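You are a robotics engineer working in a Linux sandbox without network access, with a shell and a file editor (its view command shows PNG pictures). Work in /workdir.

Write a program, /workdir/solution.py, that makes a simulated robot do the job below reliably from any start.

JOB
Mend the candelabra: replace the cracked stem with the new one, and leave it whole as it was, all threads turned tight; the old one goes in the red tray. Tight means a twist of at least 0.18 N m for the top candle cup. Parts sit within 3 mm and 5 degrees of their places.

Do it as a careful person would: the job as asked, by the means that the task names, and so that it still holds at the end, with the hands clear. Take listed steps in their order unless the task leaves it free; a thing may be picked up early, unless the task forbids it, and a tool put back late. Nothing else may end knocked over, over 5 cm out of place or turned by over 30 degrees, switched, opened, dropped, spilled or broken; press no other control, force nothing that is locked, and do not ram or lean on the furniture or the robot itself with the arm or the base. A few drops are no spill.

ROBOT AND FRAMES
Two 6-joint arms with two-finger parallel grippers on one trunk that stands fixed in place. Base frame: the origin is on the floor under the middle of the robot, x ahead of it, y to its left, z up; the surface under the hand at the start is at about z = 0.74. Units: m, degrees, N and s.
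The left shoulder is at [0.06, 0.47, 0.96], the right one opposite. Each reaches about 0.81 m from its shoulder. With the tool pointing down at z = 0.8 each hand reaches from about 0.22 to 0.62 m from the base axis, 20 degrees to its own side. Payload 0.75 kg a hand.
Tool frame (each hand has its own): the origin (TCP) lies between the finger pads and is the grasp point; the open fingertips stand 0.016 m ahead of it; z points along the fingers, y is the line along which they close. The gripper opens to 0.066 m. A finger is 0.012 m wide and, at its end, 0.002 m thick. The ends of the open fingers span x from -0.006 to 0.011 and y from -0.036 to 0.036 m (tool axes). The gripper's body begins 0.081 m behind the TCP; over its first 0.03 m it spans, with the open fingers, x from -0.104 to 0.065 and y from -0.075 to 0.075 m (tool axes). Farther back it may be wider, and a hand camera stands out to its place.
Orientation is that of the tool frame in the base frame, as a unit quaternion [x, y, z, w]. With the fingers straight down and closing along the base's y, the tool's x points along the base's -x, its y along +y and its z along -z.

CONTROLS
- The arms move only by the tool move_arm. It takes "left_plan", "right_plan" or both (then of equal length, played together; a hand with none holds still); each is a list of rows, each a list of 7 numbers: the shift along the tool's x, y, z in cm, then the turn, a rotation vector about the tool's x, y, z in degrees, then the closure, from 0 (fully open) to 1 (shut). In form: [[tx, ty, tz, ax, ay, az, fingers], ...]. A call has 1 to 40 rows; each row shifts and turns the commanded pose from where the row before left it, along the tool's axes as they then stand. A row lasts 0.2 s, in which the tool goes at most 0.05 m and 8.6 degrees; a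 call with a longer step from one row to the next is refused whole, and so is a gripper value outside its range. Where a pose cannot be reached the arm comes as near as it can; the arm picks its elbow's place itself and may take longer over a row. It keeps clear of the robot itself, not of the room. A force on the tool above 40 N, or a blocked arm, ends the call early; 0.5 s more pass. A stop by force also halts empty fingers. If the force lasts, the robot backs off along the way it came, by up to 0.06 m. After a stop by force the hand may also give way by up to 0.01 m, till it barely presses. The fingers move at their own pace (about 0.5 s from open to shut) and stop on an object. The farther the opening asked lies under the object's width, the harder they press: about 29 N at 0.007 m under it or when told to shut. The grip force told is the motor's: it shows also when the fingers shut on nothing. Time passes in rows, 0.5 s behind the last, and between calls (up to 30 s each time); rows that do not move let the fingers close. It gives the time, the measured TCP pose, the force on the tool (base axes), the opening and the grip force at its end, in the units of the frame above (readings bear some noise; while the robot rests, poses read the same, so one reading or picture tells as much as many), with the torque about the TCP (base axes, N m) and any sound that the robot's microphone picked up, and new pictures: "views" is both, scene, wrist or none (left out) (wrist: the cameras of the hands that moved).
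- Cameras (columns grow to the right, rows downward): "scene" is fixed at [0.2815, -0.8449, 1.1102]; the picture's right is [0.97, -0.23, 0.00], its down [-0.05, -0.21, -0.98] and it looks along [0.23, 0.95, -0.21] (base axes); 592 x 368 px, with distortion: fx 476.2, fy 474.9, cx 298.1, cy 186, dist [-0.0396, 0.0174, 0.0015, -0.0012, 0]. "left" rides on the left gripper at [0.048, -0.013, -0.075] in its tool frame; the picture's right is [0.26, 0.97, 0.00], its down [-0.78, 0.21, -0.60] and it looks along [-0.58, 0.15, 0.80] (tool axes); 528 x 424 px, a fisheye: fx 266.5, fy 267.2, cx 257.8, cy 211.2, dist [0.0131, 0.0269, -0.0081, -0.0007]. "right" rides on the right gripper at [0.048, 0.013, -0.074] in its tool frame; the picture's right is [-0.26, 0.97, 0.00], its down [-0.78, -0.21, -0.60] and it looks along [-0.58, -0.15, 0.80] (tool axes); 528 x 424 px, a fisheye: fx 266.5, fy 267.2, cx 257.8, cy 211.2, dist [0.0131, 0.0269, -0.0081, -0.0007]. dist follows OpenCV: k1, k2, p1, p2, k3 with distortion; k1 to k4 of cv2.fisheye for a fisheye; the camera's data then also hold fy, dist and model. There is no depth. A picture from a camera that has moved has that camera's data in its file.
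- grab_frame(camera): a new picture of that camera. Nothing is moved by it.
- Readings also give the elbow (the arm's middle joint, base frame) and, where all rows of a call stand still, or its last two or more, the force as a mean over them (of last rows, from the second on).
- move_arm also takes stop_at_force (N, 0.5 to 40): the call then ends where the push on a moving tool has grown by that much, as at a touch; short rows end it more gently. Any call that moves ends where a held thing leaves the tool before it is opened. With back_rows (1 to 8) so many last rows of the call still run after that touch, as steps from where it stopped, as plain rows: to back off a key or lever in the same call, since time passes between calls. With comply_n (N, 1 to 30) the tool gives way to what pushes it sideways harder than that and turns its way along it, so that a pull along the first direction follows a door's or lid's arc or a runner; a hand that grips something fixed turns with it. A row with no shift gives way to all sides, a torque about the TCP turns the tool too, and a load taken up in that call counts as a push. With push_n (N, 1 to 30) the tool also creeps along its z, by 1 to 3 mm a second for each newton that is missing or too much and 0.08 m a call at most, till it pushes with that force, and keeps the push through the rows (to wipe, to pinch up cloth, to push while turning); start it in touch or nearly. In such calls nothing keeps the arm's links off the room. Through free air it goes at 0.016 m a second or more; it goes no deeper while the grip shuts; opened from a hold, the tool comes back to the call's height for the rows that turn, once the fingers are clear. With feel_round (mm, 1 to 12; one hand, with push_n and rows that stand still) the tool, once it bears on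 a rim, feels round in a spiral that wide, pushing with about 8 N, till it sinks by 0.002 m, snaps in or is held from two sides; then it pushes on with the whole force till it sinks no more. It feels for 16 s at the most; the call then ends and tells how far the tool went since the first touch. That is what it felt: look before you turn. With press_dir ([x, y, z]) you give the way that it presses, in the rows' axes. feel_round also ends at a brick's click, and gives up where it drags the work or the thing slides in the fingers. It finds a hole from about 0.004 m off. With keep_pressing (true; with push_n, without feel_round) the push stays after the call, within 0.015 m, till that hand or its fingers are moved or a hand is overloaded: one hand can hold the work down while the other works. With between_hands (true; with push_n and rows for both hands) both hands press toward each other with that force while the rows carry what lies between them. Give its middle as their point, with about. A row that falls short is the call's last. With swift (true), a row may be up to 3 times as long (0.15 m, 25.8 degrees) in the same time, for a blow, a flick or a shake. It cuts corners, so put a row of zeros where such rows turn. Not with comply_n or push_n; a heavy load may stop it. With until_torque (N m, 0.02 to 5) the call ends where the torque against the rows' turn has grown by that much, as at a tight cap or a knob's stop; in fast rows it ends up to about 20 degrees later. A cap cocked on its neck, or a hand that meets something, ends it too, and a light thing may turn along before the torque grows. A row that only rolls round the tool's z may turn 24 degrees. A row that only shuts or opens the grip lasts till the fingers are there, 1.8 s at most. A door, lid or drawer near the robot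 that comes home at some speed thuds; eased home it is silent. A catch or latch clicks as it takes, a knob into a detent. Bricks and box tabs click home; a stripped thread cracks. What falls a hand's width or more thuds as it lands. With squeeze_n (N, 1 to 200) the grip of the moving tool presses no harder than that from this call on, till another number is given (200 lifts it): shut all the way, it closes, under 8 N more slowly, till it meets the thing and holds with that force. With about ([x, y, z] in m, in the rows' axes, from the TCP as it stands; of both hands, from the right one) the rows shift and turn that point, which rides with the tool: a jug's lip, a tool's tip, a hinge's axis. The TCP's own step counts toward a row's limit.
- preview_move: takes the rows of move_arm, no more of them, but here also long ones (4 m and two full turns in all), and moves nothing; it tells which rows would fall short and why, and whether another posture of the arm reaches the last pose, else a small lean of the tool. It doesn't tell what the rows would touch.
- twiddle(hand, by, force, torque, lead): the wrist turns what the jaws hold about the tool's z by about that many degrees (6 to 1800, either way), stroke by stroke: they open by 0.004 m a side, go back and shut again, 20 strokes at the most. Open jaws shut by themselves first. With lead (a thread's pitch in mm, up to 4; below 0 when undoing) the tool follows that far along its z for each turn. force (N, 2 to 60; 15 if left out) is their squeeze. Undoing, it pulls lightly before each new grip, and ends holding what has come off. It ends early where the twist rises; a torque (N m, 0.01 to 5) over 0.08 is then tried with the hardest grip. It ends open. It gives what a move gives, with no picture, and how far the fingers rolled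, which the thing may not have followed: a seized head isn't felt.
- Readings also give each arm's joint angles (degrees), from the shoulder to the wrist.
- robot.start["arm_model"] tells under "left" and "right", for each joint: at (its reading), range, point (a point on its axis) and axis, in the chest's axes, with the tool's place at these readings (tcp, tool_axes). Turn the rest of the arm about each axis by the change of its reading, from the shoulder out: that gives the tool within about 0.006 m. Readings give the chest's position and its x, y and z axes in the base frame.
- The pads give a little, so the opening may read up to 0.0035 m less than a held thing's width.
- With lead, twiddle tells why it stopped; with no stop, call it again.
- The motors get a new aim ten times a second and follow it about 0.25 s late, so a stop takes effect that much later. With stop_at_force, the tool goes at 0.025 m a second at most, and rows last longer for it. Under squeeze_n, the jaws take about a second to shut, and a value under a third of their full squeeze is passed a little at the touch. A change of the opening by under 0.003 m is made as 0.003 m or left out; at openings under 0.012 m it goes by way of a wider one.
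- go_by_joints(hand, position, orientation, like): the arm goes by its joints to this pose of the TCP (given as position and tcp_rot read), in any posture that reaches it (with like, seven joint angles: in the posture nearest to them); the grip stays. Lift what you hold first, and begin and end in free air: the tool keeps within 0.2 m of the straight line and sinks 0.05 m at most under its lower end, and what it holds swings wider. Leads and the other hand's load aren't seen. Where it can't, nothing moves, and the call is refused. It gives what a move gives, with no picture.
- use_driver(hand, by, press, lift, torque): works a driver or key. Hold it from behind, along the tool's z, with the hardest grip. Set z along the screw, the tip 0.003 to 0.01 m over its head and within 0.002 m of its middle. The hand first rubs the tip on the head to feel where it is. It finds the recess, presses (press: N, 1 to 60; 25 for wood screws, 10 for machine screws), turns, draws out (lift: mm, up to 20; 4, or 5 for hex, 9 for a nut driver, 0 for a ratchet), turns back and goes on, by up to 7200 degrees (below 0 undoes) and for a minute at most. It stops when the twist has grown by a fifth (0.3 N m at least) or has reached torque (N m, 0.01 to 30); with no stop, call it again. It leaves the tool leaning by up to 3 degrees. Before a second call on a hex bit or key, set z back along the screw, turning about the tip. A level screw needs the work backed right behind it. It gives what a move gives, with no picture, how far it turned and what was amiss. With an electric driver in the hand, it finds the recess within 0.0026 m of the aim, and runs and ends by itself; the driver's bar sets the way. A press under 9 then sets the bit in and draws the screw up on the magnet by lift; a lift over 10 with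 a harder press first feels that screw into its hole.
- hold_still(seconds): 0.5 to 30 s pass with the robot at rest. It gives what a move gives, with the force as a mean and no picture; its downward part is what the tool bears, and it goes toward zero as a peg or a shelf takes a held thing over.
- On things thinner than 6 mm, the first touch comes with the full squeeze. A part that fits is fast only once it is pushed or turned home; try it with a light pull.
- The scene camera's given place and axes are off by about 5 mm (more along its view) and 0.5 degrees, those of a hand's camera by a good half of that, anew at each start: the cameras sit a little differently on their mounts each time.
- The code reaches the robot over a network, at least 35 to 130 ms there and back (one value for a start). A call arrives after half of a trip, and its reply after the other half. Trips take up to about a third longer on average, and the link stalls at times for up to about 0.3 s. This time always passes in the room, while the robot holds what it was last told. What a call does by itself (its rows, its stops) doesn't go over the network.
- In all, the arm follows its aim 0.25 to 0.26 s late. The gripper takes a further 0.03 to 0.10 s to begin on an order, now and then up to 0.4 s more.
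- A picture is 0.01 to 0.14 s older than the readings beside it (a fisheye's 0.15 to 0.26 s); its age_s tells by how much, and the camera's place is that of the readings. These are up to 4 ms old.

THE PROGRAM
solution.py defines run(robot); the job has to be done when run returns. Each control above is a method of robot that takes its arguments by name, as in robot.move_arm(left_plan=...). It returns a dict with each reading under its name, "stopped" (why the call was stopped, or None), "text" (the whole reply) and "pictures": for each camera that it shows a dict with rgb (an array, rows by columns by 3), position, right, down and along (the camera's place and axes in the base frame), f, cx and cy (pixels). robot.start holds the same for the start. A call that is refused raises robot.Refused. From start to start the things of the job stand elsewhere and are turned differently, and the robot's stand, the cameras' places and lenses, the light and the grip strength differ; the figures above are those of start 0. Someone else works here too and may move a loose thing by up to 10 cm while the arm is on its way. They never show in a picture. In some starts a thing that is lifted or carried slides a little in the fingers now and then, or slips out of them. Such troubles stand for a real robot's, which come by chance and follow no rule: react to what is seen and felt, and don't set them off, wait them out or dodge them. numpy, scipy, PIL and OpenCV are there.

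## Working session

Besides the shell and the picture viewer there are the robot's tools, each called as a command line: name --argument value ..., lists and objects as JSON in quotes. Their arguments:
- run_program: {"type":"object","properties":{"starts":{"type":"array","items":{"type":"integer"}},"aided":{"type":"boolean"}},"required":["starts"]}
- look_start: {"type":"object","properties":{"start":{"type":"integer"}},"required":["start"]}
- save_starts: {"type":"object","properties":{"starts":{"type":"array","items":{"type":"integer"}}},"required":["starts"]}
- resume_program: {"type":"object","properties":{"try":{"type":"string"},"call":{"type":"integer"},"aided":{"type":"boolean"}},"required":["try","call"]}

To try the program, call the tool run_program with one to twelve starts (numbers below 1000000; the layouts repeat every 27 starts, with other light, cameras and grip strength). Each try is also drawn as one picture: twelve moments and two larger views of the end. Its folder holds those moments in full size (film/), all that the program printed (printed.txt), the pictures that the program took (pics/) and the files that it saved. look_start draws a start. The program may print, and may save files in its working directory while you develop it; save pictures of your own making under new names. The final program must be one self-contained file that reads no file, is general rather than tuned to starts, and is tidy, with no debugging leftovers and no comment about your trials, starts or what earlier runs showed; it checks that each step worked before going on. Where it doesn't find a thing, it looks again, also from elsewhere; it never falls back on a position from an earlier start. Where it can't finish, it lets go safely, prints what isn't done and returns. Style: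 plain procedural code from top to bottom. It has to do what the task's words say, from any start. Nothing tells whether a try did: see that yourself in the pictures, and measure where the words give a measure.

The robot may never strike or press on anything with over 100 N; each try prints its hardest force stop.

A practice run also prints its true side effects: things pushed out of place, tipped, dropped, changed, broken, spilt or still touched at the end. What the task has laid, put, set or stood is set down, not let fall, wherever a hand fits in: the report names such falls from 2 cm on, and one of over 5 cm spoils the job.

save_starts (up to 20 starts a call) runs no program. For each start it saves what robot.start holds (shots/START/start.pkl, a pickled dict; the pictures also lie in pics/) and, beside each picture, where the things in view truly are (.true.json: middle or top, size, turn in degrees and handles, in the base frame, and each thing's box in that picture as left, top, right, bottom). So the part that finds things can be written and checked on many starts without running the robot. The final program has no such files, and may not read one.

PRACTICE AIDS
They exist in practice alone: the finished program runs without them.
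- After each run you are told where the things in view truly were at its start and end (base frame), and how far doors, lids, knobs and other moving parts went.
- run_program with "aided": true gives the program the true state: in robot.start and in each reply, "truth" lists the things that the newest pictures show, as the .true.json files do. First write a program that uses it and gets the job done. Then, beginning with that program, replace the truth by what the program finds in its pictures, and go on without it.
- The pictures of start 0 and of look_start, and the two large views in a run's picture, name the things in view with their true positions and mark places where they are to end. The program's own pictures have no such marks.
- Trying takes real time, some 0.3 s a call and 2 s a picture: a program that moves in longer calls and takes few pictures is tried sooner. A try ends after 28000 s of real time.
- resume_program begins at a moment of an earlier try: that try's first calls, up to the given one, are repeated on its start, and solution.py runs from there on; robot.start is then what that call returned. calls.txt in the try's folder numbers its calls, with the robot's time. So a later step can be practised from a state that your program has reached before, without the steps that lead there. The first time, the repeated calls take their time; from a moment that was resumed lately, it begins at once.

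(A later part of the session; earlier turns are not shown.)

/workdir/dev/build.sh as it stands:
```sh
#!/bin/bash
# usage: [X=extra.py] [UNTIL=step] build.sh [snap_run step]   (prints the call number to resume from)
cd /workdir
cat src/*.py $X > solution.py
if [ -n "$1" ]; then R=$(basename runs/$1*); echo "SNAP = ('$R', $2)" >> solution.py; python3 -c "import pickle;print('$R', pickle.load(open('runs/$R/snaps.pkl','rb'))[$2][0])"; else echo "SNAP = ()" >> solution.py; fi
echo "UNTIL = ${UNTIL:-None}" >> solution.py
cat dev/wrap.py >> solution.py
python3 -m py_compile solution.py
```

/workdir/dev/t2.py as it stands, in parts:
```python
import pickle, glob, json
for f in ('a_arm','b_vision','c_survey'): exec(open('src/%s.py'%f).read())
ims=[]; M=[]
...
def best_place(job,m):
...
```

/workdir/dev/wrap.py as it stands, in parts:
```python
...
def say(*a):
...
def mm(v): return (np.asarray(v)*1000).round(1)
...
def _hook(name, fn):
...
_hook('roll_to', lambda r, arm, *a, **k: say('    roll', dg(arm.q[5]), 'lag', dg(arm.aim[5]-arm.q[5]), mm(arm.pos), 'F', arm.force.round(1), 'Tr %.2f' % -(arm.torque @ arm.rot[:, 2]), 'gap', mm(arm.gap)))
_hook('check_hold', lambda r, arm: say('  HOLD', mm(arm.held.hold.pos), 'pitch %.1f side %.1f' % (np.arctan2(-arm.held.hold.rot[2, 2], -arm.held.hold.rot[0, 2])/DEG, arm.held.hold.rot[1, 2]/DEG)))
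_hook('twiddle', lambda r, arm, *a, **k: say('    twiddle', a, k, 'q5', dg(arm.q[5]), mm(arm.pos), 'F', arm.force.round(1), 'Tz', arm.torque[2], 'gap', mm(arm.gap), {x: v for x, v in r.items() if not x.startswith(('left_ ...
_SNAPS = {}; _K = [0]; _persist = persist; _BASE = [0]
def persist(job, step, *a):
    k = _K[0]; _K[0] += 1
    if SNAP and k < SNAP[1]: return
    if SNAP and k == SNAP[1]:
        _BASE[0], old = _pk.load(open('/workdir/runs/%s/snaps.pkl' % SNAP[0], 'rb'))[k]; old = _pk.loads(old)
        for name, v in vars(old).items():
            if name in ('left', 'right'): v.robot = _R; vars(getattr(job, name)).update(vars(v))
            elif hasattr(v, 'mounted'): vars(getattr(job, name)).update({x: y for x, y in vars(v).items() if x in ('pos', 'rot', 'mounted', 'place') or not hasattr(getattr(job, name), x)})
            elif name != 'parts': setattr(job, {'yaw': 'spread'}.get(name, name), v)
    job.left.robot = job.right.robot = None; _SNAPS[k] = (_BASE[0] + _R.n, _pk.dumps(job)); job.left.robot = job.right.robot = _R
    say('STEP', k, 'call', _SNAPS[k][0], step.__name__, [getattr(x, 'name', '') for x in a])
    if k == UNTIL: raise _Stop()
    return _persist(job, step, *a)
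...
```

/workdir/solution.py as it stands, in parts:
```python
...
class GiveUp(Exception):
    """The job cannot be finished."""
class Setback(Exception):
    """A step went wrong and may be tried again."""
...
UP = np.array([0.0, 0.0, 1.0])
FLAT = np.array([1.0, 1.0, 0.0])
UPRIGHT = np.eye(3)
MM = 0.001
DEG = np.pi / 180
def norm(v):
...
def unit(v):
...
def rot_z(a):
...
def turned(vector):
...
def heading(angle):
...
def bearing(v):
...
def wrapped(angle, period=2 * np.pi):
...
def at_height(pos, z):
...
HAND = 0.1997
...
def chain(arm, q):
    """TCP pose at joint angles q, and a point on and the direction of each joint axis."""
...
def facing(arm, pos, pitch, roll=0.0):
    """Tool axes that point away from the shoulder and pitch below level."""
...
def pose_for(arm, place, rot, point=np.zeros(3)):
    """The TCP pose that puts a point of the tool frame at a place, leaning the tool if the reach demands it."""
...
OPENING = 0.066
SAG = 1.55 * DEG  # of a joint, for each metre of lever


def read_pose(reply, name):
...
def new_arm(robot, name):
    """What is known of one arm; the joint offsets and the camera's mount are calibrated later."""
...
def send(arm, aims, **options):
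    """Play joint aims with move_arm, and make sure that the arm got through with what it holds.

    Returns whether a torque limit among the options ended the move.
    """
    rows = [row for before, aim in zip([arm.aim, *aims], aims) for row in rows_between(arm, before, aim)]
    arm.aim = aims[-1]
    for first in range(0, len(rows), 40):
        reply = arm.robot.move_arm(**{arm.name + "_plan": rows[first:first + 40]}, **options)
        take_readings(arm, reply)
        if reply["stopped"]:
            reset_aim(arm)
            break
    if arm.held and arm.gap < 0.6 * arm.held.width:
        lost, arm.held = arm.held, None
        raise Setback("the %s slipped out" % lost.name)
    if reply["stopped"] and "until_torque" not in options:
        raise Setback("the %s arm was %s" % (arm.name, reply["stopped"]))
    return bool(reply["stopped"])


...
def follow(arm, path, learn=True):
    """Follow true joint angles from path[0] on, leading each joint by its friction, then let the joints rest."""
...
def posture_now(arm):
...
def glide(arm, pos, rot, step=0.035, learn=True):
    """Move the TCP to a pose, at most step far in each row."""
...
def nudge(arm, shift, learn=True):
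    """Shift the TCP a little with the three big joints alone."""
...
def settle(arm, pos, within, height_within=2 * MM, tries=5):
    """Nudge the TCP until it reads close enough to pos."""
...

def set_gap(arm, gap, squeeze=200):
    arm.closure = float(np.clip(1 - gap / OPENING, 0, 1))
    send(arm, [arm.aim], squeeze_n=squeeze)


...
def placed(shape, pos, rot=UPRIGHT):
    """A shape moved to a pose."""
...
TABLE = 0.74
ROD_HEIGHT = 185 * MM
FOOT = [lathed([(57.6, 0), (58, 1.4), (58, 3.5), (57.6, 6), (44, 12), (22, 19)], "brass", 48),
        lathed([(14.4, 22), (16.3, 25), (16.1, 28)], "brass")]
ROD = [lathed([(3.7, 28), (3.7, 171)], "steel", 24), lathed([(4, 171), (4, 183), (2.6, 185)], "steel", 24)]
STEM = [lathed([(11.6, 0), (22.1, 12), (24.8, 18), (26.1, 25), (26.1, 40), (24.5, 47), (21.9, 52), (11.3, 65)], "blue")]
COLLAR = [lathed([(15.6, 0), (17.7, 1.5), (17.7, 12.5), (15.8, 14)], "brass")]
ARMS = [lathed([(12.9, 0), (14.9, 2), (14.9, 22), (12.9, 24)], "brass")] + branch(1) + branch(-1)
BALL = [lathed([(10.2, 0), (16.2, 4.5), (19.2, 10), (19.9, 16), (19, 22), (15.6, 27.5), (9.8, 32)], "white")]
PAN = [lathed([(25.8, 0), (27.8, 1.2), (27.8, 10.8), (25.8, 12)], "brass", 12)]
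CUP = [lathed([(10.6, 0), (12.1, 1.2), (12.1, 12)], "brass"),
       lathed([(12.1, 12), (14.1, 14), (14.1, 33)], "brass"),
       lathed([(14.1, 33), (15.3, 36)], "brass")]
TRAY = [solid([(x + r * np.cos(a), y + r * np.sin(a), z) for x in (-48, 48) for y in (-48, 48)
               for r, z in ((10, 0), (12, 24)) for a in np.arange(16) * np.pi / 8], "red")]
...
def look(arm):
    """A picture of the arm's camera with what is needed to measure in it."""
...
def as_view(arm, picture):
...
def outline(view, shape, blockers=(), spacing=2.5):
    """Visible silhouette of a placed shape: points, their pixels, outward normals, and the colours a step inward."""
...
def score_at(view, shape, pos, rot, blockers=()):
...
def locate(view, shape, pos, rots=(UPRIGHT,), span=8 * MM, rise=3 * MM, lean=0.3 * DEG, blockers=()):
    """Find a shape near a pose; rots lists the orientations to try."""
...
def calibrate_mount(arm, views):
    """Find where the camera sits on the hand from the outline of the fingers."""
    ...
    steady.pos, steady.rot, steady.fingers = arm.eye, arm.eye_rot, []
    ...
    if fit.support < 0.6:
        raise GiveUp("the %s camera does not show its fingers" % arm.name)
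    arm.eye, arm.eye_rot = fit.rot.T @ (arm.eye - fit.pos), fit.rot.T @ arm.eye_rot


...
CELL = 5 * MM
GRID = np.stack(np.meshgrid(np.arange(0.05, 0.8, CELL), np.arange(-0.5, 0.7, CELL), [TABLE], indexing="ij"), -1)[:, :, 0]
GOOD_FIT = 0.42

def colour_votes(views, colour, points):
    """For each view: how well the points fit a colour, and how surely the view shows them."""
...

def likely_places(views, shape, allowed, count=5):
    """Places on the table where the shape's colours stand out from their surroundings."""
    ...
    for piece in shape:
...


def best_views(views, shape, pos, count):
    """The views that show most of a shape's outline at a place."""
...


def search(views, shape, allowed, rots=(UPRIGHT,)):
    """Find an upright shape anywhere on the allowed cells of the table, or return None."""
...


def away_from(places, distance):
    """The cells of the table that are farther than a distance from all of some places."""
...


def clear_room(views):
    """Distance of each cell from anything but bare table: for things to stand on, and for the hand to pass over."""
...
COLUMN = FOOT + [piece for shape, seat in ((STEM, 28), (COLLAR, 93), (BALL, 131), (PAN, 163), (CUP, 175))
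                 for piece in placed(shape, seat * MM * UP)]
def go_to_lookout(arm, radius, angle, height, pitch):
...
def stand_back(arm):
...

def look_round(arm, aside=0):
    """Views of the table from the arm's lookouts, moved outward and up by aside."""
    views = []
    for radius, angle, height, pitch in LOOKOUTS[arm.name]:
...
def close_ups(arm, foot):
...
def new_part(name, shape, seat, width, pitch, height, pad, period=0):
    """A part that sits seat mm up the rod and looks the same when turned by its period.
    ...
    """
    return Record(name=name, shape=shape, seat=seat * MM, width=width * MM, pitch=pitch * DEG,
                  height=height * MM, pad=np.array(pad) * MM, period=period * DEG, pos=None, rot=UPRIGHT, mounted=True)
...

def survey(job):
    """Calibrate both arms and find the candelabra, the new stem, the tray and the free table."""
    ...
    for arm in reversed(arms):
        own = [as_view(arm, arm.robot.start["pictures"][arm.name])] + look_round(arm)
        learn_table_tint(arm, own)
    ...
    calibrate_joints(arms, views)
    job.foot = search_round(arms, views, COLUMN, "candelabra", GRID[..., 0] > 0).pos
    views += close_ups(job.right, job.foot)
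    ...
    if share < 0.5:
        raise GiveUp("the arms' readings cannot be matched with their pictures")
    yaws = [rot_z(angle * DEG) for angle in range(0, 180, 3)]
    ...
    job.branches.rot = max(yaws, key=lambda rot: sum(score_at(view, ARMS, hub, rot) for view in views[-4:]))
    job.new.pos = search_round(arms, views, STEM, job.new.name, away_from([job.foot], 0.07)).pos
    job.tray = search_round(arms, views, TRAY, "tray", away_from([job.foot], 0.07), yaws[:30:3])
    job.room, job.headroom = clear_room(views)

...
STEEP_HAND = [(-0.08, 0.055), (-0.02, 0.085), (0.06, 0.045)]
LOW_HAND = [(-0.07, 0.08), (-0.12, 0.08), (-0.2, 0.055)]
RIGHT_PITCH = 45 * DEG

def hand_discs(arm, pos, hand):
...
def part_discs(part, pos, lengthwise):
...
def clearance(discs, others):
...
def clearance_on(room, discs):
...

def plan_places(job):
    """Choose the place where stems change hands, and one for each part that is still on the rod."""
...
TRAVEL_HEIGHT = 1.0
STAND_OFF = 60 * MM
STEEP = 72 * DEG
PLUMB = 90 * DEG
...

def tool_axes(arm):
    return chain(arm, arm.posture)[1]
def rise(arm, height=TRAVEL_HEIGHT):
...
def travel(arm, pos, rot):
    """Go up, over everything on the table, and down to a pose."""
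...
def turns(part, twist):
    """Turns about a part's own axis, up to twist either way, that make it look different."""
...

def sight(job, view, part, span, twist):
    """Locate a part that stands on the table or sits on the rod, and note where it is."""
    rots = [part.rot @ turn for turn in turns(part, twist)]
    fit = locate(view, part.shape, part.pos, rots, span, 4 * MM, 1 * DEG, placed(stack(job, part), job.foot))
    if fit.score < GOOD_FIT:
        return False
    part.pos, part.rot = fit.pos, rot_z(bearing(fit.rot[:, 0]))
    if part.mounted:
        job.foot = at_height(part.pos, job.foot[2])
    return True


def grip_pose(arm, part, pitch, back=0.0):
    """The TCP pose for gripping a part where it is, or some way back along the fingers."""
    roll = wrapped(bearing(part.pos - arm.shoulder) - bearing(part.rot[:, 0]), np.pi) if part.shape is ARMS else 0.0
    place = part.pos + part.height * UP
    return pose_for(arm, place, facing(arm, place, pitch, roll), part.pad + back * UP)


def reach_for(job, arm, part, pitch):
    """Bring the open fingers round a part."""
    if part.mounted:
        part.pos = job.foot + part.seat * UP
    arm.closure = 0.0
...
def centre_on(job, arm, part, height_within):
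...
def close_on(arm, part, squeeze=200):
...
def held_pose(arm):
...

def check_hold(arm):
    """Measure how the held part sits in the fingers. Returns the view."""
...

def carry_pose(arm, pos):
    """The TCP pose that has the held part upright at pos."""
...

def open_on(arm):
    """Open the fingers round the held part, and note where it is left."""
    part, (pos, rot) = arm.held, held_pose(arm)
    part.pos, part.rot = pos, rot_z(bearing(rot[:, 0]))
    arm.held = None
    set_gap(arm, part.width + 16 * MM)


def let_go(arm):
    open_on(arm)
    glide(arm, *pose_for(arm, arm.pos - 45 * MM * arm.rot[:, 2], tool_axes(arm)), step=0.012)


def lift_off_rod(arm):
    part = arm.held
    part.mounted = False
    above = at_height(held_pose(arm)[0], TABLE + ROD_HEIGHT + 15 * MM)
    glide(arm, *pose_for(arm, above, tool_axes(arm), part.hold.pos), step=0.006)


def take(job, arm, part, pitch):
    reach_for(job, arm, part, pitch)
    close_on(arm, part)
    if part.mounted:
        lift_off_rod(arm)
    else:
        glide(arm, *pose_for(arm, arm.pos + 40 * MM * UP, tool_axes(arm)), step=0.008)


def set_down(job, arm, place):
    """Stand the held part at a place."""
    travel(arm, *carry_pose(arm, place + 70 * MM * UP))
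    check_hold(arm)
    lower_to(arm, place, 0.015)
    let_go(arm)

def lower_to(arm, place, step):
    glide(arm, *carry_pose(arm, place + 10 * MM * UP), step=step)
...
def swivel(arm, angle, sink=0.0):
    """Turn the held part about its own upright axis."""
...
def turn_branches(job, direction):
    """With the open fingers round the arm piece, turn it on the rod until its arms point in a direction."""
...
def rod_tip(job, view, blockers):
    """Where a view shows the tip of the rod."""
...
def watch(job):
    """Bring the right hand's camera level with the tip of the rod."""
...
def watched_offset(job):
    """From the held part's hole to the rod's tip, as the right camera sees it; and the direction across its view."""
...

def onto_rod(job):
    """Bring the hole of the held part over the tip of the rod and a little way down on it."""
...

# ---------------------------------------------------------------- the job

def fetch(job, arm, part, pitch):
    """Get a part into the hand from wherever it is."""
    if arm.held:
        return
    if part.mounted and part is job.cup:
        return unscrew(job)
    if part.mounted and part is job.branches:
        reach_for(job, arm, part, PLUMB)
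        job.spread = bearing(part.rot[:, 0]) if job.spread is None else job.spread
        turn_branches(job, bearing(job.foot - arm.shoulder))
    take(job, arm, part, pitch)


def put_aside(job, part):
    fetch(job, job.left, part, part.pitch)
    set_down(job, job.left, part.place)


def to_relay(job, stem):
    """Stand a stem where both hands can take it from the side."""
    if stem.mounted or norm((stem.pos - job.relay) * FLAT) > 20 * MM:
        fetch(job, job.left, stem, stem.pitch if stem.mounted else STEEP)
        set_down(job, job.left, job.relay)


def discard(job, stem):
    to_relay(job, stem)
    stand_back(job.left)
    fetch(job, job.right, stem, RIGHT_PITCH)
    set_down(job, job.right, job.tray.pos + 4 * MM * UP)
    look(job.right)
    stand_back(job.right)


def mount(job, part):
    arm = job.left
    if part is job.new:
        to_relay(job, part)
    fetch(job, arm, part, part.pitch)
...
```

```bash
cd /workdir; cp -r src dev/src_v1; python3 - <<'E'
def sub(p, a, b):
    s=open(p).read(); assert s.count(a)==1,(p,a,s.count(a)); open(p,'w').write(s.replace(a,b))
def between(p, a, b, new):
    s=open(p).read(); i=s.index(a); j=s.index(b,i) if b else len(s); open(p,'w').write(s[:i]+new+s[j:])
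open('dev/ed.py','w').write('''def sub(p, a, b):
    s=open(p).read(); assert s.count(a)==1,(p,a,s.count(a)); open(p,'w').write(s.replace(a,b))
def between(p, a, b, new):
    s=open(p).read(); i=s.index(a); j=s.index(b,i) if b else len(s); open(p,'w').write(s[:i]+new+s[j:])
A,B,C,D,J=['/workdir/src/%s.py'%n for n in ('a_arm','b_vision','c_survey','d_handle','e_job')]
''')
A,B,C,D,J=['/workdir/src/%s.py'%n for n in ('a_arm','b_vision','c_survey','d_handle','e_job')]

sub(A,'''for each metre of lever
''','''for each metre of lever
STIFFNESS = np.array([43, 265, 227, 78, 37, 10.4])  # of the joints, in N m for each radian
''')
sub(A,'''    arm.aim = aims[-1]
    for first in range(0, len(rows), 40):
        reply = arm.robot.move_arm(**{arm.name + "_plan": rows[first:first + 40]}, **options)
''','''    for first in range(0, len(rows), 40):
        reply = arm.robot.move_arm(**{arm.name + "_plan": rows[first:first + 40]}, **options)
        arm.aim = aims[-1]
''')
sub(A,'''def set_gap(''','''def give(arm, force):
    """How far the joints' aims must be shifted for the hand to pull straight up with a force."""
    tcp, _, points, axes = chain(arm, arm.posture)
    return force * (np.cross(axes, tcp - points) @ UP) / STIFFNESS


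def set_gap(''')

between(C,'def likely_places','def best_views','''def colour_share(views, colour, height):
    """For each cell of the table: the share of the views that show a colour at a height above it."""
    fit, shown = colour_votes(views, colour, GRID + height * UP)
    return (fit * shown).sum(axis=0) / (shown.sum(axis=0) + 0.3)


def likely_places(views, shape, allowed, count=5):
    """Places on the table where the colours of the shape's core stand out from their surroundings."""
    core = [piece for piece in shape if np.ptp(piece.points[:, 1]) > 20 * MM > norm(piece.points.mean(axis=0) * FLAT)]
    match = np.zeros(GRID.shape[:2])
    for piece in core:
        share, size = colour_share(views, piece.colour, piece.points[:, 2].mean()), np.ptp(piece.points[:, 1]) / CELL
        match += cv2.GaussianBlur(share, (0, 0), 0.25 * size) - cv2.GaussianBlur(share, (0, 0), 0.7 * size)
    places = []
    while len(places) < count and (match * allowed).max() > 0.04 * len(core):
        places.append(GRID.reshape(-1, 3)[(match * allowed).argmax()])
        allowed = allowed & (norm(GRID - places[-1]) > 0.03)
    return places


''')
between(C,'def search(','def away_from','''def search(views, shape, places, rots):
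    """The best fit of a shape near any of some places, or None."""
    found, best = None, GOOD_FIT
    for place in places:
        fits = [locate(view, shape, place, rots, 22 * MM, 10 * MM) for view in best_views(views, shape, place, 3)]
        fits.sort(key=lambda fit: -fit.score)
        score = np.mean([fit.score for fit in fits[:2]])
        if score > best:
            found, best = fits[0], score
    return found


''')
sub(C,'''def look_round(arm, aside=0):
    """Views of the table from the arm's lookouts, moved outward and up by aside."""
''','''def overview(job):
    """One view of the whole table."""
    rise(job.left)
    go_to_lookout(job.left, 0.27, -42, 1.08, 80)
    return look(job.left)


def look_round(arm, aside=0):
    """Views of the table from the arm's lookouts, moved outward and up by aside."""
''')
between(C,'''    return Record(name=name, shape=shape, seat''','def survey','''    return Record(name=name, shape=shape, seat=seat * MM, width=width * MM, pitch=pitch * DEG, height=height * MM,
                  pad=np.array(pad) * MM, period=period * DEG, pos=None, rot=UPRIGHT, mounted=True, astray=False)


def new_job(robot):
    job = Record(left=new_arm(robot, "left"), right=new_arm(robot, "right"), relay=None, spread=None, strokes=0,
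                 tray=Record(name="tray", shape=TRAY, period=90 * DEG, pos=None, rot=UPRIGHT),
                 old=new_part("cracked stem", STEM, 28, 51, 25, 33, (3, 0, 5)),
                 new=new_part("new stem", STEM, 28, 51, 25, 33, (3, 0, 5)),
                 collar=new_part("collar", COLLAR, 93, 35.4, 72, 6, (3, 0, 13)),
                 branches=new_part("arm piece", ARMS, 107, 29.6, 74, 11, (3, 0, 10), 180),
                 ball=new_part("ball", BALL, 131, 39.8, 72, 16, (3, 0, 6)),
                 pan=new_part("drip pan", PAN, 163, 54.5, 72, 6, (3, 0, 13), 30),
                 cup=new_part("candle cup", CUP, 175, 28.5, 72, 18, (1.5, 0, 8)))
    job.parts = [job.old, job.new, job.collar, job.branches, job.ball, job.pan, job.cup]
    job.new.mounted = False
    return job


def search_round(job, views, shape, name, allowed, period=0, hints=()):
    """Search the views for a thing; where it isn't found, look round from elsewhere."""
    rots = [rot_z(angle) for angle in np.arange(0, period, 5 * DEG)] or [UPRIGHT]
    for aside in (0.04, -0.02, None):
        fit = search(views, shape, [*hints, *likely_places(views, shape, allowed)], rots)
        if fit:
            return at_height(fit.pos, TABLE), rot_z(bearing(fit.rot[:, 0]))
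        if aside is not None:
            views = look_round(job.left, aside) + look_round(job.right, aside)
    raise GiveUp("the %s is nowhere to be seen" % name)


''')
sub(C,'''[as_view(arm, arm.robot.start["pictures"][arm.name])]''','[look(arm)]')
sub(C,'''search_round(arms, views, COLUMN, "candelabra", GRID[..., 0] > 0).pos''','''search_round(job, views, COLUMN, "candelabra", ANYWHERE)[0]''')
sub(C,'GOOD_FIT = 0.42','ANYWHERE = np.ones(GRID.shape[:2], bool)\nGOOD_FIT = 0.42')
sub(C,'''raise GiveUp("the arms' readings''','''raise Setback("the arms' readings''')
sub(B,'''raise GiveUp("the %s camera''','''raise Setback("the %s camera''')
between(C,'    job.new.pos = search_round','    job.room, job.headroom','''    for thing in (job.new, job.tray):
        thing.pos, thing.rot = search_round(job, views, thing.shape, thing.name, away_from([job.foot], 0.07), thing.period)
''')
between(C,'def plan_places',None,'''def loose_parts(job):
    return [part for part in job.parts if not part.mounted]


def standing_discs(job):
    return [disc for part in loose_parts(job) for disc in part_discs(part, part.pos, part.rot[:, 0])]


def tall_discs(job, part=None):
    """What the hand must keep clear of while it handles a part on the table."""
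    tall = [(job.foot, 0.015)] + [(stem.pos, 0.015) for stem in loose_parts(job) if stem.shape is STEM and stem is not part]
    if part and part.seat > job.branches.seat:
        tall += part_discs(job.branches, job.foot, job.branches.rot[:, 0] if job.spread is None else heading(job.spread))
    return tall


def at_relay(job, stem):
    return job.relay is not None and not stem.mounted and norm((stem.pos - job.relay) * FLAT) < 20 * MM


def plan_relay(job):
    """Choose the place where both hands can take a stem from the side."""
    left, right = job.left, job.right
    radius = norm((GRID - left.shoulder) * FLAT)
    low_hands = hand_discs(left, GRID, LOW_HAND) + hand_discs(right, GRID, LOW_HAND[:2])
    job.relay = best_place(job, [radius - 0.34, 0.64 - radius, 0.71 - norm((GRID - right.shoulder) * FLAT),
                                 job.room - 0.045, clearance_on(job.headroom, low_hands[:3]),
                                 clearance(low_hands + hand_discs(left, GRID, STEEP_HAND), tall_discs(job)),
                                 clearance(low_hands, standing_discs(job))])


def awkward(job, part):
    """Whether a part on the table is in the way, or cannot be gripped there as it has to be."""
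    arm, outward = job.left, bearing(part.pos - job.left.shoulder)
    askew = part.shape is ARMS and abs(wrapped(outward - bearing(part.rot[:, 0]), np.pi)) > 12 * DEG
    in_the_way = clearance(part_discs(part, part.pos, part.rot[:, 0]), hand_discs(arm, job.foot, LOW_HAND[:2])) < -0.012
    hemmed_in = clearance(hand_discs(arm, part.pos, STEEP_HAND), tall_discs(job, part)) < -0.012
    return askew or hemmed_in or (in_the_way and not job.new.mounted and not at_relay(job, part))


def plan_places(job):
    """Choose a place on the table for each part that still has to come off the rod or stands awkwardly."""
    left, standing, kept_free = job.left, standing_discs(job), [(job.foot, 0.058)]
    radius, outward = norm((GRID - left.shoulder) * FLAT), unit((GRID - left.shoulder) * FLAT)
    if not job.new.mounted:
        if not any(at_relay(job, part) for part in job.parts if part.shape is STEM):
            plan_relay(job)
        kept_free += (hand_discs(left, job.relay, LOW_HAND + [(0, 0.05)]) + hand_discs(job.right, job.relay, [(-0.08, 0.06)])
                      + hand_discs(left, job.foot, LOW_HAND[:2]))
    for part in loose_parts(job):
        part.place, part.astray = part.pos, awkward(job, part)
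    for part in (job.branches, job.new, job.old, job.collar, job.cup, job.ball, job.pan):
        if part.astray or (part.mounted and job.old.mounted and part is not job.old):
            discs = part_discs(part, GRID, outward)
            part.place = best_place(job, [radius - 0.25, 0.57 + HAND * np.cos(PLUMB if part.astray else part.pitch) - radius,
                                          job.room - 0.045, clearance_on(job.room, discs) - 0.01,
                                          clearance(discs, kept_free), clearance(discs + [(GRID, 0.045)], standing),
                                          clearance(hand_discs(left, GRID, STEEP_HAND), tall_discs(job, part))])
            standing += part_discs(part, part.place, unit((part.place - left.shoulder) * FLAT))


# ---------------------------------------------------------------- keeping track

def stack(job, without=None):
    """The shape of the foot with the parts that are on its rod now."""
    return FOOT + ROD + [piece for part in job.parts if part.mounted and part is not without
                         for piece in placed(part.shape, part.seat * UP, part.rot)]


def out_of_place(job, view, things):
    """Those of some things on the table whose place a view shows without them."""
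    shapes = [placed(thing.shape, thing.pos, thing.rot) for thing in things]
    missing = []
    for thing, shape in zip(things, shapes):
        blockers = placed(stack(job), job.foot) + [piece for other in shapes if other is not shape for piece in other]
        in_view = len(outline(view, shape, blockers, 1).points) > 0.6 * len(outline(view, shape, (), 1).points)
        if in_view and locate(view, thing.shape, thing.pos, [thing.rot], blockers=blockers).score < GOOD_FIT:
            missing.append(thing)
    return missing


def stem_in_tray(job, views):
    return np.sum(colour_share(views, "blue", 30 * MM)[~away_from([job.tray.pos], 0.05)] > 0.6) > 15


def find_again(job, views, thing, missing):
    """Find a thing that has been moved or dropped: on the table, or back on the rod."""
    others = [part for part in loose_parts(job) if all(part is not lost for lost in missing)]
    allowed = away_from([job.foot] + [job.tray.pos] * (thing is not job.tray), 0.065)
    allowed &= away_from([pos for part in others for pos, _ in part_discs(part, part.pos, part.rot[:, 0])], 0.035)
    seats = [job.foot + thing.seat * UP] if thing is job.doubtful else []
    thing.pos, thing.rot = search_round(job, views, thing.shape, thing.name, allowed, thing.period, seats)
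    thing.mounted = bool(norm((thing.pos - job.foot) * FLAT) < 30 * MM)


def take_stock(job):
    """Check from above that all things are where they are believed to be; if not, find them and plan anew."""
    view, doubtful = overview(job), job.doubtful
    missing = out_of_place(job, view, [job.tray] + [part for part in loose_parts(job) if part is not doubtful])
    if missing or doubtful:
        views = [view] + look_round(job.left) + look_round(job.right)
        job.foot = search_round(job, views, stack(job, doubtful), "candelabra", ANYWHERE, hints=[job.foot])[0]
        missing += [part for part in job.parts if part is doubtful]
        for index, thing in enumerate(missing):
            if thing is job.old and stem_in_tray(job, views):
                job.parts = job.parts[1:]
            else:
                find_again(job, views, thing, missing[index:])
        job.room, job.headroom = clear_room(views)
        plan_places(job)
    job.doubtful = None
''')
sub(C,'RIGHT_PITCH = 45 * DEG','SLANTED, STEEP, PLUMB = 45 * DEG, 72 * DEG, 90 * DEG')

between(D,'STEEP = 72','def tool_axes','\n\n')
between(D,'def sight','def reach_for','''def sight(job, view, part, span, twist):
    """Locate a part that stands on the table or sits on the rod, and note where it is."""
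    rots = [part.rot @ turn for turn in turns(part, twist)]
    fit = locate(view, part.shape, part.pos, rots, span, span / 2, 1 * DEG, placed(stack(job, part), job.foot))
    if fit.score < GOOD_FIT:
        return False
    part.pos = fit.pos
    if part.period:
        part.rot = rot_z(bearing(fit.rot[:, 0]))
    if part.mounted:
        job.foot = at_height(part.pos, job.foot[2])
    return True


def grip_pose(arm, part, pitch, back=0.0):
    """The TCP pose for gripping a part where it is, or some way back along the fingers."""
    askew = bearing(part.pos - arm.shoulder) - bearing(part.rot[:, 0])
    roll = wrapped(askew, np.pi) if part.shape is ARMS else np.clip(wrapped(askew), -2.7, 2.7) * part.astray
    place = part.pos + part.height * UP
    return pose_for(arm, place, facing(arm, place, pitch, roll), part.pad + back * UP)


''')
between(D,'def check_hold','def carry_pose','''def check_hold(arm, view):
    """Measure how the held part sits in the fingers, even if it has slid or tilted. Returns whether it was made out."""
    part, (pos, rot) = arm.held, held_pose(arm)
    fit = locate(view, part.shape, pos, [rot @ turn for turn in turns(part, 10 * DEG)], 6 * MM, 6 * MM, 2 * DEG)
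    if fit.support < 0.7:
        pad = arm.pos + arm.rot @ part.pad
        tilts = [turned(angle * DEG * arm.rot[:, 1]) for angle in range(-30, 31, 6)]
        fits = [locate(view, part.shape, pad + tilt @ (pos - pad), [tilt @ rot], 12 * MM, 12 * MM, 3 * DEG) for tilt in tilts]
        fit = max([fit] + [other for other in fits if other.score > fit.score + 0.03], key=lambda trial: trial.score)
    if fit.score >= GOOD_FIT:
        part.hold = Record(pos=(fit.pos - view.tcp) @ view.tool, rot=view.tool.T @ fit.rot)
    return fit.score >= GOOD_FIT


''')
between(D,'def open_on','def lower_to','''def open_on(arm):
    """Open the fingers round the held part, and note where it is left."""
    part, (pos, rot) = arm.held, held_pose(arm)
    part.pos, part.rot = part.pos if part.mounted else at_height(pos, TABLE), rot_z(bearing(rot[:, 0]))
    arm.held = None
    set_gap(arm, part.width + 16 * MM)


def let_go(arm):
    open_on(arm)
    glide(arm, *pose_for(arm, arm.pos - 45 * MM * arm.rot[:, 2], tool_axes(arm)), step=0.012)


def lift(arm, height):
    """Raise the held part slowly until its bottom is at a height above the table."""
    arm.held.mounted = False
    glide(arm, *pose_for(arm, at_height(held_pose(arm)[0], TABLE + height), tool_axes(arm), arm.held.hold.pos), step=0.006)


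def take(job, arm, part, pitch):
    reach_for(job, arm, part, pitch)
    close_on(arm, part)
    lift(arm, OFF_ROD if part.mounted else 30 * MM)


def set_down(arm, place):
    """Stand the held part at a place."""
    travel(arm, *carry_pose(arm, place + 70 * MM * UP))
    check_hold(arm, look(arm))
    lower_to(arm, place, 0.015)
    let_go(arm)


''')
sub(D,'STAND_OFF = 60 * MM','STAND_OFF = 60 * MM\nOFF_ROD = ROD_HEIGHT + 15 * MM')
between(D,'def onto_rod',None,'''def onto_rod(job, depth):
    """Bring the hole of the held part over the tip of the rod and at least depth far down on it."""
    arm = job.left
    hover = 13 * MM if arm.held.shape is STEM else 40 * MM
    travel(arm, *carry_pose(arm, job.foot + (ROD_HEIGHT + hover) * UP))
    view = look(arm)
    if not check_hold(arm, view):
        raise Setback("the %s does not sit right in the fingers" % arm.held.name)
    tip = rod_tip(job, view, placed(arm.held.shape, *held_pose(arm)))
    own_across = unit(np.cross(UP, tip - view.pos))
    job.foot = tip - ROD_HEIGHT * UP
    watch(job)
    glide(arm, *carry_pose(arm, tip + 8 * MM * UP), step=0.01)
    for attempt in range(6):
        (offset, across), hole = watched_offset(job), held_pose(arm)[0]
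        if attempt and offset[2] > depth:
            job.foot = tip - ROD_HEIGHT * UP
            return stand_back(job.right)
        tip = hole + np.linalg.solve([own_across, across, UP], [own_across @ (tip - hole), across @ offset, offset[2]])
        if attempt:
            nudge(arm, 5 * MM * UP)
        settle(arm, tip + 3 * MM * UP - arm.rot @ arm.held.hold.pos, 0.6 * MM)
        nudge(arm, tip - (depth + 3.5 * MM) * UP - held_pose(arm)[0], learn=False)
    raise Setback("the %s does not go on the rod" % arm.held.name)


def slide_on(job):
    """Thread the held part on the rod and leave it on its seat."""
    arm, part = job.left, job.left.held
    onto_rod(job, 3 * MM)
    part.pos = seat = job.foot + part.seat * UP
    lower_to(arm, seat, 0.006)
    part.mounted = True
    let_go(arm)
    if not sight(job, look(arm), part, 12 * MM, 10 * DEG) or abs(part.pos[2] - seat[2]) > 8 * MM:
        raise Setback("the %s is not on its seat" % part.name)


# ---------------------------------------------------------------- the thread

STROKE = 315 * DEG
LIGHT_SQUEEZE = 7
PRESS = 13
# Twists in N m as the wrist reads them; about a quarter of that is its own friction.
SNUG, FIRM, TIGHT = 0.13, 0.27, 0.34


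def roll_to(arm, angle, **options):
    """Turn the wrist alone."""
    turn = np.eye(6)[5] * (angle - arm.posture[5])
    count = int(abs(turn[5]) / (23 * DEG)) + 1
    arm.posture = arm.posture + turn
    return send(arm, [arm.aim + turn * (k + 1) / count for k in range(count)], **options)


def grip_cup(job, roll, squeeze=200):
    roll_to(job.left, roll)
    centre_on(job, job.left, job.cup, 3.5 * MM)
    close_on(job.left, job.cup, squeeze)


def stroke(job, way, **options):
    """Turn the cup through one stroke of the wrist, with so light a grip that the candelabra is not rocked."""
    grip_cup(job, -way * STROKE / 2, LIGHT_SQUEEZE)
    return roll_to(job.left, way * STROKE / 2, **options)


def wrench(job, way, enough):
    """Turn the cup a little with the hardest grip, pressing the foot on the table. Returns the twists on the way."""
    arm = job.left
    grip_cup(job, -way * 28 * DEG)
    pressing = np.outer([0.4, 0.8, 1], give(arm, -PRESS))
    send(arm, arm.aim + pressing)
    twists = [0.0]
    for angle in range(-24, 33, 4):
        roll_to(arm, way * angle * DEG)
        twists.append(-way * arm.torque @ arm.rot[:, 2])
        if np.mean(twists[-2:]) > enough:
            break
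    roll_to(arm, arm.posture[5] - way * twists[-1] / STIFFNESS[5])
    send(arm, arm.aim - pressing)
    open_on(arm)
    return np.convolve(twists, [0.5, 0.5], "valid")


def comes_up(arm):
    """Try with a light pull whether the held cup is off its thread."""
    start, height = posture_now(arm), arm.pos[2]
    path = np.linspace(start, start + give(arm, 7), 4)
    follow(arm, path, learn=False)
    if arm.pos[2] > height + 2.5 * MM:
        return True
    follow(arm, path[::-1], learn=False)
    return False


def loosen(job, cup):
    """Undo the cup as far as its thread surely still holds it."""
    reach_for(job, job.left, cup, PLUMB)
    if not job.strokes and not any(wrench(job, -1, np.inf)[-1] < SNUG for _ in range(3)):
        raise Setback("the candle cup does not come loose")
    while job.strokes < 6:
        job.strokes += 1
        stroke(job, -1)
        open_on(job.left)
    roll_to(job.left, 0)


def unscrew(job):
    """Turn the loosened cup until it comes off, and lift it."""
    arm = job.left
    reach_for(job, arm, job.cup, PLUMB)
    for _ in range(5):
        stroke(job, -1)
        set_gap(arm, 0)
        if comes_up(arm):
            lift(arm, OFF_ROD + 10 * MM)
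            return roll_to(arm, 0)
        open_on(arm)
    raise Setback("the candle cup does not come off")


def start_thread(job):
    """Put the held cup on the rod and turn it until the thread has taken it."""
    arm = job.left
    for _ in range(3):
        onto_rod(job, 1.2 * MM)
        swivel(arm, -55 * DEG, 1 * MM)
        if not comes_up(arm):
            job.cup.mounted = True
            return let_go(arm)
    raise Setback("the thread does not take the candle cup")


def screw_home(job):
    """Run the cup down its thread and turn it tight."""
    arm, cup = job.left, job.cup
    reach_for(job, arm, cup, PLUMB)
    twist = 0.0
    for count in range(1, 15):
        if twist < SNUG:
            seated = stroke(job, 1, until_torque=0.07)
            open_on(arm)
            if not seated and count < 8:
                continue
        before, twist = twist, wrench(job, 1, TIGHT).max()
        if twist > TIGHT or min(before, twist) > FIRM:
            print("The candle cup is tight: the wrist read %.2f N m." % twist)
            return
    raise Setback("the candle cup does not get tight")
''')
open(J,'w').write('''

# ---------------------------------------------------------------- the job

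def clear_the_way(job):
    """Take stock of the table, and move each part that stands awkwardly to a better place."""
    take_stock(job)
    for part in loose_parts(job):
        if part.astray:
            if part.shape is not ARMS:
                part.rot = rot_z(bearing(part.pos - job.foot))  # turns the slim side of the hand toward the rod
            take(job, job.left, part, PLUMB)
            set_down(job.left, part.place)
            plan_places(job)


def prepare(job, part):
    survey(job)
    plan_places(job)


def put_aside(job, part):
    arm = job.left
    clear_the_way(job)
    if not part.mounted:
        return
    if part is job.branches:
        reach_for(job, arm, part, PLUMB)
        job.spread = bearing(part.rot[:, 0]) if job.spread is None else job.spread
        turn_branches(job, bearing(job.foot - arm.shoulder))
    if part is job.cup:
        unscrew(job)
    else:
        take(job, arm, part, part.pitch)
    set_down(arm, part.place)


def to_relay(job, stem):
    """Stand a stem where both hands can take it from the side."""
    stem.place = job.relay
    if not at_relay(job, stem):
        take(job, job.left, stem, stem.pitch if stem.mounted else STEEP)
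        set_down(job.left, stem.place)


def discard(job, stem):
    arm = job.right
    clear_the_way(job)
    if job.parts[0] is not stem:
        return
    if stem.mounted or norm((stem.pos - arm.shoulder) * FLAT) > 0.6:
        to_relay(job, stem)
    stand_back(job.left)
    take(job, arm, stem, SLANTED if at_relay(job, stem) else STEEP)
    floor = job.tray.pos + 4 * MM * UP
    travel(arm, *carry_pose(arm, floor + 70 * MM * UP))
    if out_of_place(job, overview(job), [job.tray]):
        raise Setback("the tray is not where it was")
    set_down(arm, floor)
    if not stem_in_tray(job, [look(job.left)]):
        raise Setback("the %s is not in the tray" % stem.name)
    job.parts = job.parts[1:]
    stand_back(arm)


def spread_branches(job):
    """Turn the arm piece on the rod back to how it sat."""
    arm, part = job.left, job.branches
    reach_for(job, arm, part, PLUMB)
    for _ in range(3):
        if abs(wrapped(job.spread - bearing(part.rot[:, 0]), np.pi)) > 1.5 * DEG:
            turn_branches(job, job.spread)
            centre_on(job, arm, part, 3 * MM)


def mount(job, part):
    if part is job.new:
        clear_the_way(job)
    if not part.mounted:
        if part is job.new:
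            to_relay(job, part)
        take(job, job.left, part, part.pitch)
        if part is job.cup:
            start_thread(job)
        else:
            slide_on(job)
    if part is job.branches:
        spread_branches(job)


def tighten(job, cup):
    mount(job, cup)
    screw_home(job)


def inspect(job, part):
    """Look with the right hand's camera whether every part is on its seat."""
    if not stem_in_tray(job, [overview(job)]):
        raise Setback("the %s is not seen in the tray" % job.old.name)
    views = close_ups(job.right, job.foot)
    stand_back(job.right)
    whole = [locate(view, stack(job), job.foot, span=14 * MM, rise=6 * MM, lean=1 * DEG) for view in views]
    for part in job.parts:
        scores = [score_at(view, part.shape, fit.pos + part.seat * fit.rot[:, 2], fit.rot @ part.rot,
                           placed(stack(job, part), fit.pos, fit.rot)) for view, fit in zip(views, whole)]
        if max(scores) < GOOD_FIT:
            raise GiveUp("the %s is not seen on its seat" % part.name)


def free_hands(job):
    """Put down what is held, open the fingers and take both hands away."""
    for arm in sorted((job.right, job.left), key=lambda arm: bool(arm.held)):
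        if arm.held and not arm.held.mounted:
            lift(arm, OFF_ROD)
            set_down(arm, arm.held.place)
        arm.held = None
        set_gap(arm, OPENING)
        stand_back(arm)


def persist(job, step, part):
    """Do a step; after a setback, free the hands, find out how things stand, and try again."""
    for attempt in range(5):
        try:
            if attempt:
                free_hands(job)
            if attempt and job.relay is not None:
                job.doubtful = part
                clear_the_way(job)
            return step(job, part)
        except Setback as setback:
            print("Setback: %s." % setback)
    raise GiveUp("there were too many setbacks")


def run(robot):
    job = new_job(robot)
    above_stem = [job.collar, job.branches, job.ball, job.pan, job.cup]
    steps = [("find the %s", prepare, job.new), ("loosen the %s", loosen, job.cup)]
    steps += [("take off the %s", put_aside, part) for part in reversed(above_stem)]
    steps += [("put the %s in the tray", discard, job.old)]
    steps += [("put on the %s", mount, part) for part in [job.new] + above_stem]
    steps += [("tighten the %s", tighten, job.cup), ("check all parts up to the %s", inspect, job.cup)]
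    try:
        while steps:
            persist(job, *steps[0][1:])
            steps.pop(0)
        print("The candelabra is mended.")
    except (GiveUp, robot.Refused) as trouble:
        print("Stopped: %s. Not done: %s." % (trouble, ", ".join(words % part.name for words, _, part in steps)))
        for _ in range(3):
            try:
                return free_hands(job)
            except (GiveUp, Setback, robot.Refused) as trouble:
                print("While letting go: %s." % trouble)
''')
sub(C,'relay=None, spread=None, strokes=0,','relay=None, spread=None, doubtful=None, strokes=0,')
W='dev/wrap.py'
sub(W,"_hook('check_hold', lambda r, arm:","_hook('watched_offset', lambda r, job: say('OFFSET', job.left.held.name, mm(r[0]), 'across %.1f' % mm(r[0] @ r[1]), 'own', mm(job.foot + ROD_HEIGHT * UP - held_pose(job.left)[0])))\n_hook('comes_up', lambda r, arm: say('COMES', r))\n_hook('wrench', lambda r, *a: say('WRENCH', r.round(2)))\n_hook('out_of_place', lambda r, *a: say('MISSING', [t.name for t in r]))\n_hook('plan_places', lambda r, job: say('PLAN foot', mm(job.foot)[:2], 'relay', mm(job.relay)[:2], [(p.name[:4], p.astray, mm(p.place)[:2].astype(int).tolist()) for p in job.parts if hasattr(p, 'place')]))\n_hook('best_place', lambda r, job, m: say('  margin %d' % mm(np.min(m, axis=0).max())))\n_hook('check_hold', lambda r, arm, v:")
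between(W,"_hook('twiddle'","_SNAPS = {}","")
sub(W,"if x in ('pos', 'rot', 'mounted', 'place')","if x in ('pos', 'rot', 'mounted', 'place', 'astray')")
sub(W,"    job.left.robot = job.right.robot = None;","        job.parts = job.parts[-len(old.parts):]\n    job.left.robot = job.right.robot = None;")
E
dev/build.sh; python3 dev/t2.py; python3 -m pyflakes solution.py 2>&1 | head
```

```text
0 [60, 32, 66, 61, 32, 32] 94 | 1 [46, 24, 28, 28, 2, 0] 76 | 2 [54, 33, 57, 38, 29, 11] 90 | 3 [59, 28, 32, 19, 9, 9] 8 | 4 [44, 41, 64, 40, 33, 24] 113 | 5 [93, 27, 34, 34, 23, 15] 8 | 6 [52, 11, 31, 29, 4, 4] 45 | 7 [64, 15, 32, 32, 22, 11] 8 | 8 [34, 43, 60, 61, 43, 29] 123 | 9 [70, 35, 44, 23, 15, 6] 4 | 10 [41, 66, 77, 79, 68, 45] 184 | 11 [34, 22, 52, 39, 38, 16] 56 | 12 [18, 54, 56, 57, 55, 52] 168 | 13 [40, 51, 51, 53, 51, 50] 149 | 14 [8, 43, 39, 36, 19, 18] 117 | 15 [51, 28, 51, 39, 26, 19] 80 | 16 [30, 63, 69, 54, 51, 46] 212 | 17 [88, 65, 67, 67, 58, 54] 110 | 18 [54, 16, 33, 35, 19, 13] 38 | 19 [64, 38, 35, 38, 12, 9] 76 | 20 [18, 37, 44, 19, 11, 11] 110 | 21 [46, 19, 42, 29, 24, 22] 5 | 22 [62, 23, 30, 32, 22, 16] 39 | 23 [59, 25, 34, 34, 22, 1] 47 | 24 [29, 34, 29, 24, 24, 9] 58 | 25 [54, 53, 64, 66, 44, 34] 134 | 26 [48, 44, 67, 52, 45, 16] 126 | 
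python3.13: No module named pyflakes
```

```bash
cd /workdir; python3 - <<'E'
exec(open('dev/ed.py').read())
sub(C,'doubtful=None, strokes=0,','strokes=0,')
between(C,'def find_again',None,'''def find_again(job, views, thing, missing, hints):
    """Find a thing that has been moved or dropped: on the table, or back on the rod."""
    others = [part for part in loose_parts(job) if all(part is not lost for lost in missing)]
    allowed = away_from([job.foot] + [job.tray.pos] * (thing is not job.tray), 0.065)
    allowed &= away_from([pos for part in others for pos, _ in part_discs(part, part.pos, part.rot[:, 0])], 0.035)
    thing.pos, thing.rot = search_round(job, views, thing.shape, thing.name, allowed, thing.period, hints)
    thing.mounted = bool(norm((thing.pos - job.foot) * FLAT) < 30 * MM)


def take_stock(job, doubtful=None):
    """Check from above that all things are where they are believed to be; if not, find them and plan anew."""
    view = overview(job)
    missing = out_of_place(job, view, [job.tray] + [part for part in loose_parts(job) if part is not doubtful])
    missing += [part for part in job.parts if part is doubtful]
    if not missing:
        return
    views = [view] + look_round(job.left) + look_round(job.right)
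    job.foot = search_round(job, views, stack(job, doubtful), "candelabra", ANYWHERE, hints=[job.foot])[0]
    for index, thing in enumerate(missing):
        if thing is job.old and stem_in_tray(job, views):
            job.parts = job.parts[1:]
        else:
            find_again(job, views, thing, missing[index:], [job.foot + thing.seat * UP] if thing is doubtful else [])
    job.room, job.headroom = clear_room(views)
    plan_places(job)
''')
sub(C,'if part and part.seat > job.branches.seat:','if part and part.seat > job.branches.seat:')
between(J,'def clear_the_way','def prepare','''def clear_the_way(job):
    """Move each part that stands awkwardly to a better place."""
    for part in loose_parts(job):
        if part.astray:
            if part.shape is not ARMS:
                part.rot = rot_z(bearing(part.pos - job.foot))  # turns the slim side of the hand toward the rod
            take(job, job.left, part, PLUMB)
            set_down(job.left, part.place)
            plan_places(job)


''')
sub(J,'''    arm = job.left
    clear_the_way(job)
''','''    arm = job.left
    take_stock(job)
''')
sub(J,'''    clear_the_way(job)
    if job.parts[0] is not stem:
        return
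''','''    take_stock(job)
    if job.parts[0] is not stem:
        return
    clear_the_way(job)
''')
sub(J,'''    if part is job.new:
        clear_the_way(job)
    if not part.mounted:
''','''    if part is job.new:
        take_stock(job)
    if not part.mounted:
        clear_the_way(job)
''')
sub(J,'''                job.doubtful = part
                clear_the_way(job)
''','''                take_stock(job, part)
''')
sub(J,'''    if not stem_in_tray(job, [overview(job)]):
        raise Setback("the %s is not seen in the tray" % job.old.name)
    views = close_ups(job.right, job.foot)
    stand_back(job.right)
''','''    views = [overview(job)] + close_ups(job.right, job.foot)
    stand_back(job.right)
    if not any(stem_in_tray(job, [view]) for view in views):
        raise Setback("the %s is not seen in the tray" % job.old.name)
''')
E
dev/build.sh
```

```text
(no output)
```

run_program --starts '[71]' --aided true

```text
start 71: the program ran to its end; ended at 824 s after 497 calls; force stops 0; side effects: none; picture: runs/023_start71/film.png
truly, at the start (base frame, m): candelabra foot middle [0.375, 0.349, 0.833], turned 20.0 degrees; new stem middle [0.526, 0.379, 0.773], turned -99.0 degrees; brass collar middle [0.375, 0.349, 0.84], turned 20.0 degrees; brass arm piece middle [0.375, 0.349, 0.87], turned 20.0 degrees; white china ball middle [0.375, 0.349, 0.887], turned 20.0 degrees; brass drip pan middle [0.375, 0.349, 0.909], turned 20.0 degrees; top candle cup middle [0.375, 0.349, 0.933], turned 20.0 degrees; cracked stem middle [0.375, 0.349, 0.8], turned 20.0 degrees; scrap tray top [0.556, 0.003, 0.744], turned -65.0 degrees; brush middle [0.42, -0.285, 0.784], turned -88.0 degrees; cedar block middle [0.345, -0.285,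 0.779], turned -73.0 degrees; folded grey shorts middle [0.386, -0.282, 0.763], turned -89.0 degrees; folded black shorts middle [0.373, -0.292, 0.747], turned -91.0 degrees; green t-shirt middle [0.62, -0.251, 0.776], its own corners (two of the hem, then the upper outer ends) [[0.541, -0.255, 0.745], [0.613, -0.247, 0.745], [0.669, -0.349, 0.745], [0.565, -0.174, 0.745]], the middle of its top edge [0.704, -0.274, 0.749], 21% lying open; white tray middle [0.617, -0.26, 0.765], turned -90.0 degrees
truly, at the end (base frame, m): candelabra foot middle [0.37, 0.353, 0.833], turned 30.0 degrees; new stem middle [0.526, 0.379, 0.773], turned -99.0 degrees; brass collar middle [0.557, 0.24, 0.747], turned 24.0 degrees; brass arm piece middle [0.451, 0.202, 0.763], turned -35.0 degrees; white china ball middle [0.386, 0.045, 0.756], turned -3.0 degrees; brass drip pan middle [0.325, -0.027, 0.746], turned -14.0 degrees; top candle cup middle [0.401, 0.129, 0.758], turned -106.0 degrees; cracked stem middle [0.37, 0.353, 0.801], turned 13.0 degrees; scrap tray top [0.556, 0.003, 0.744], turned -65.0 degrees; brush middle [0.42, -0.285, 0.784], turned -88.0 degrees; cedar block middle [0.345, -0.285, 0.779], turned -73.0 degrees; folded grey shorts middle [0.386, -0.282, 0.763], turned -89.0 degrees; folded black shorts middle [0.373, -0.292, 0.747], turned -91.0 degrees; green t-shirt middle [0.62, -0.251, 0.776], its own corners (two of the hem, then the upper outer ends) [[0.541, -0.255, 0.745], [0.613, -0.247, 0.745], [0.669, -0.349, 0.745], [0.565, -0.174, 0.745]], the middle of its top edge [0.704, -0.274, 0.749], 21% lying open; white tray middle [0.617, -0.26, 0.765], turned -90.0 degrees; cedar ring middle [0.385, 0.655, 0.79], turned -81.0 degrees
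Setback: the fingers did not close on the cracked stem.
Setback: the cracked stem is not where it was.
Stopped: there were too many setbacks. Not done: put the cracked stem in the tray, put on the new stem, put on the collar, put on the arm piece, put on the ball, put on the drip pan, put on the candle cup, tighten the candle cup, check all parts up to the candle cup.
 real 1205 s cpu 69
```

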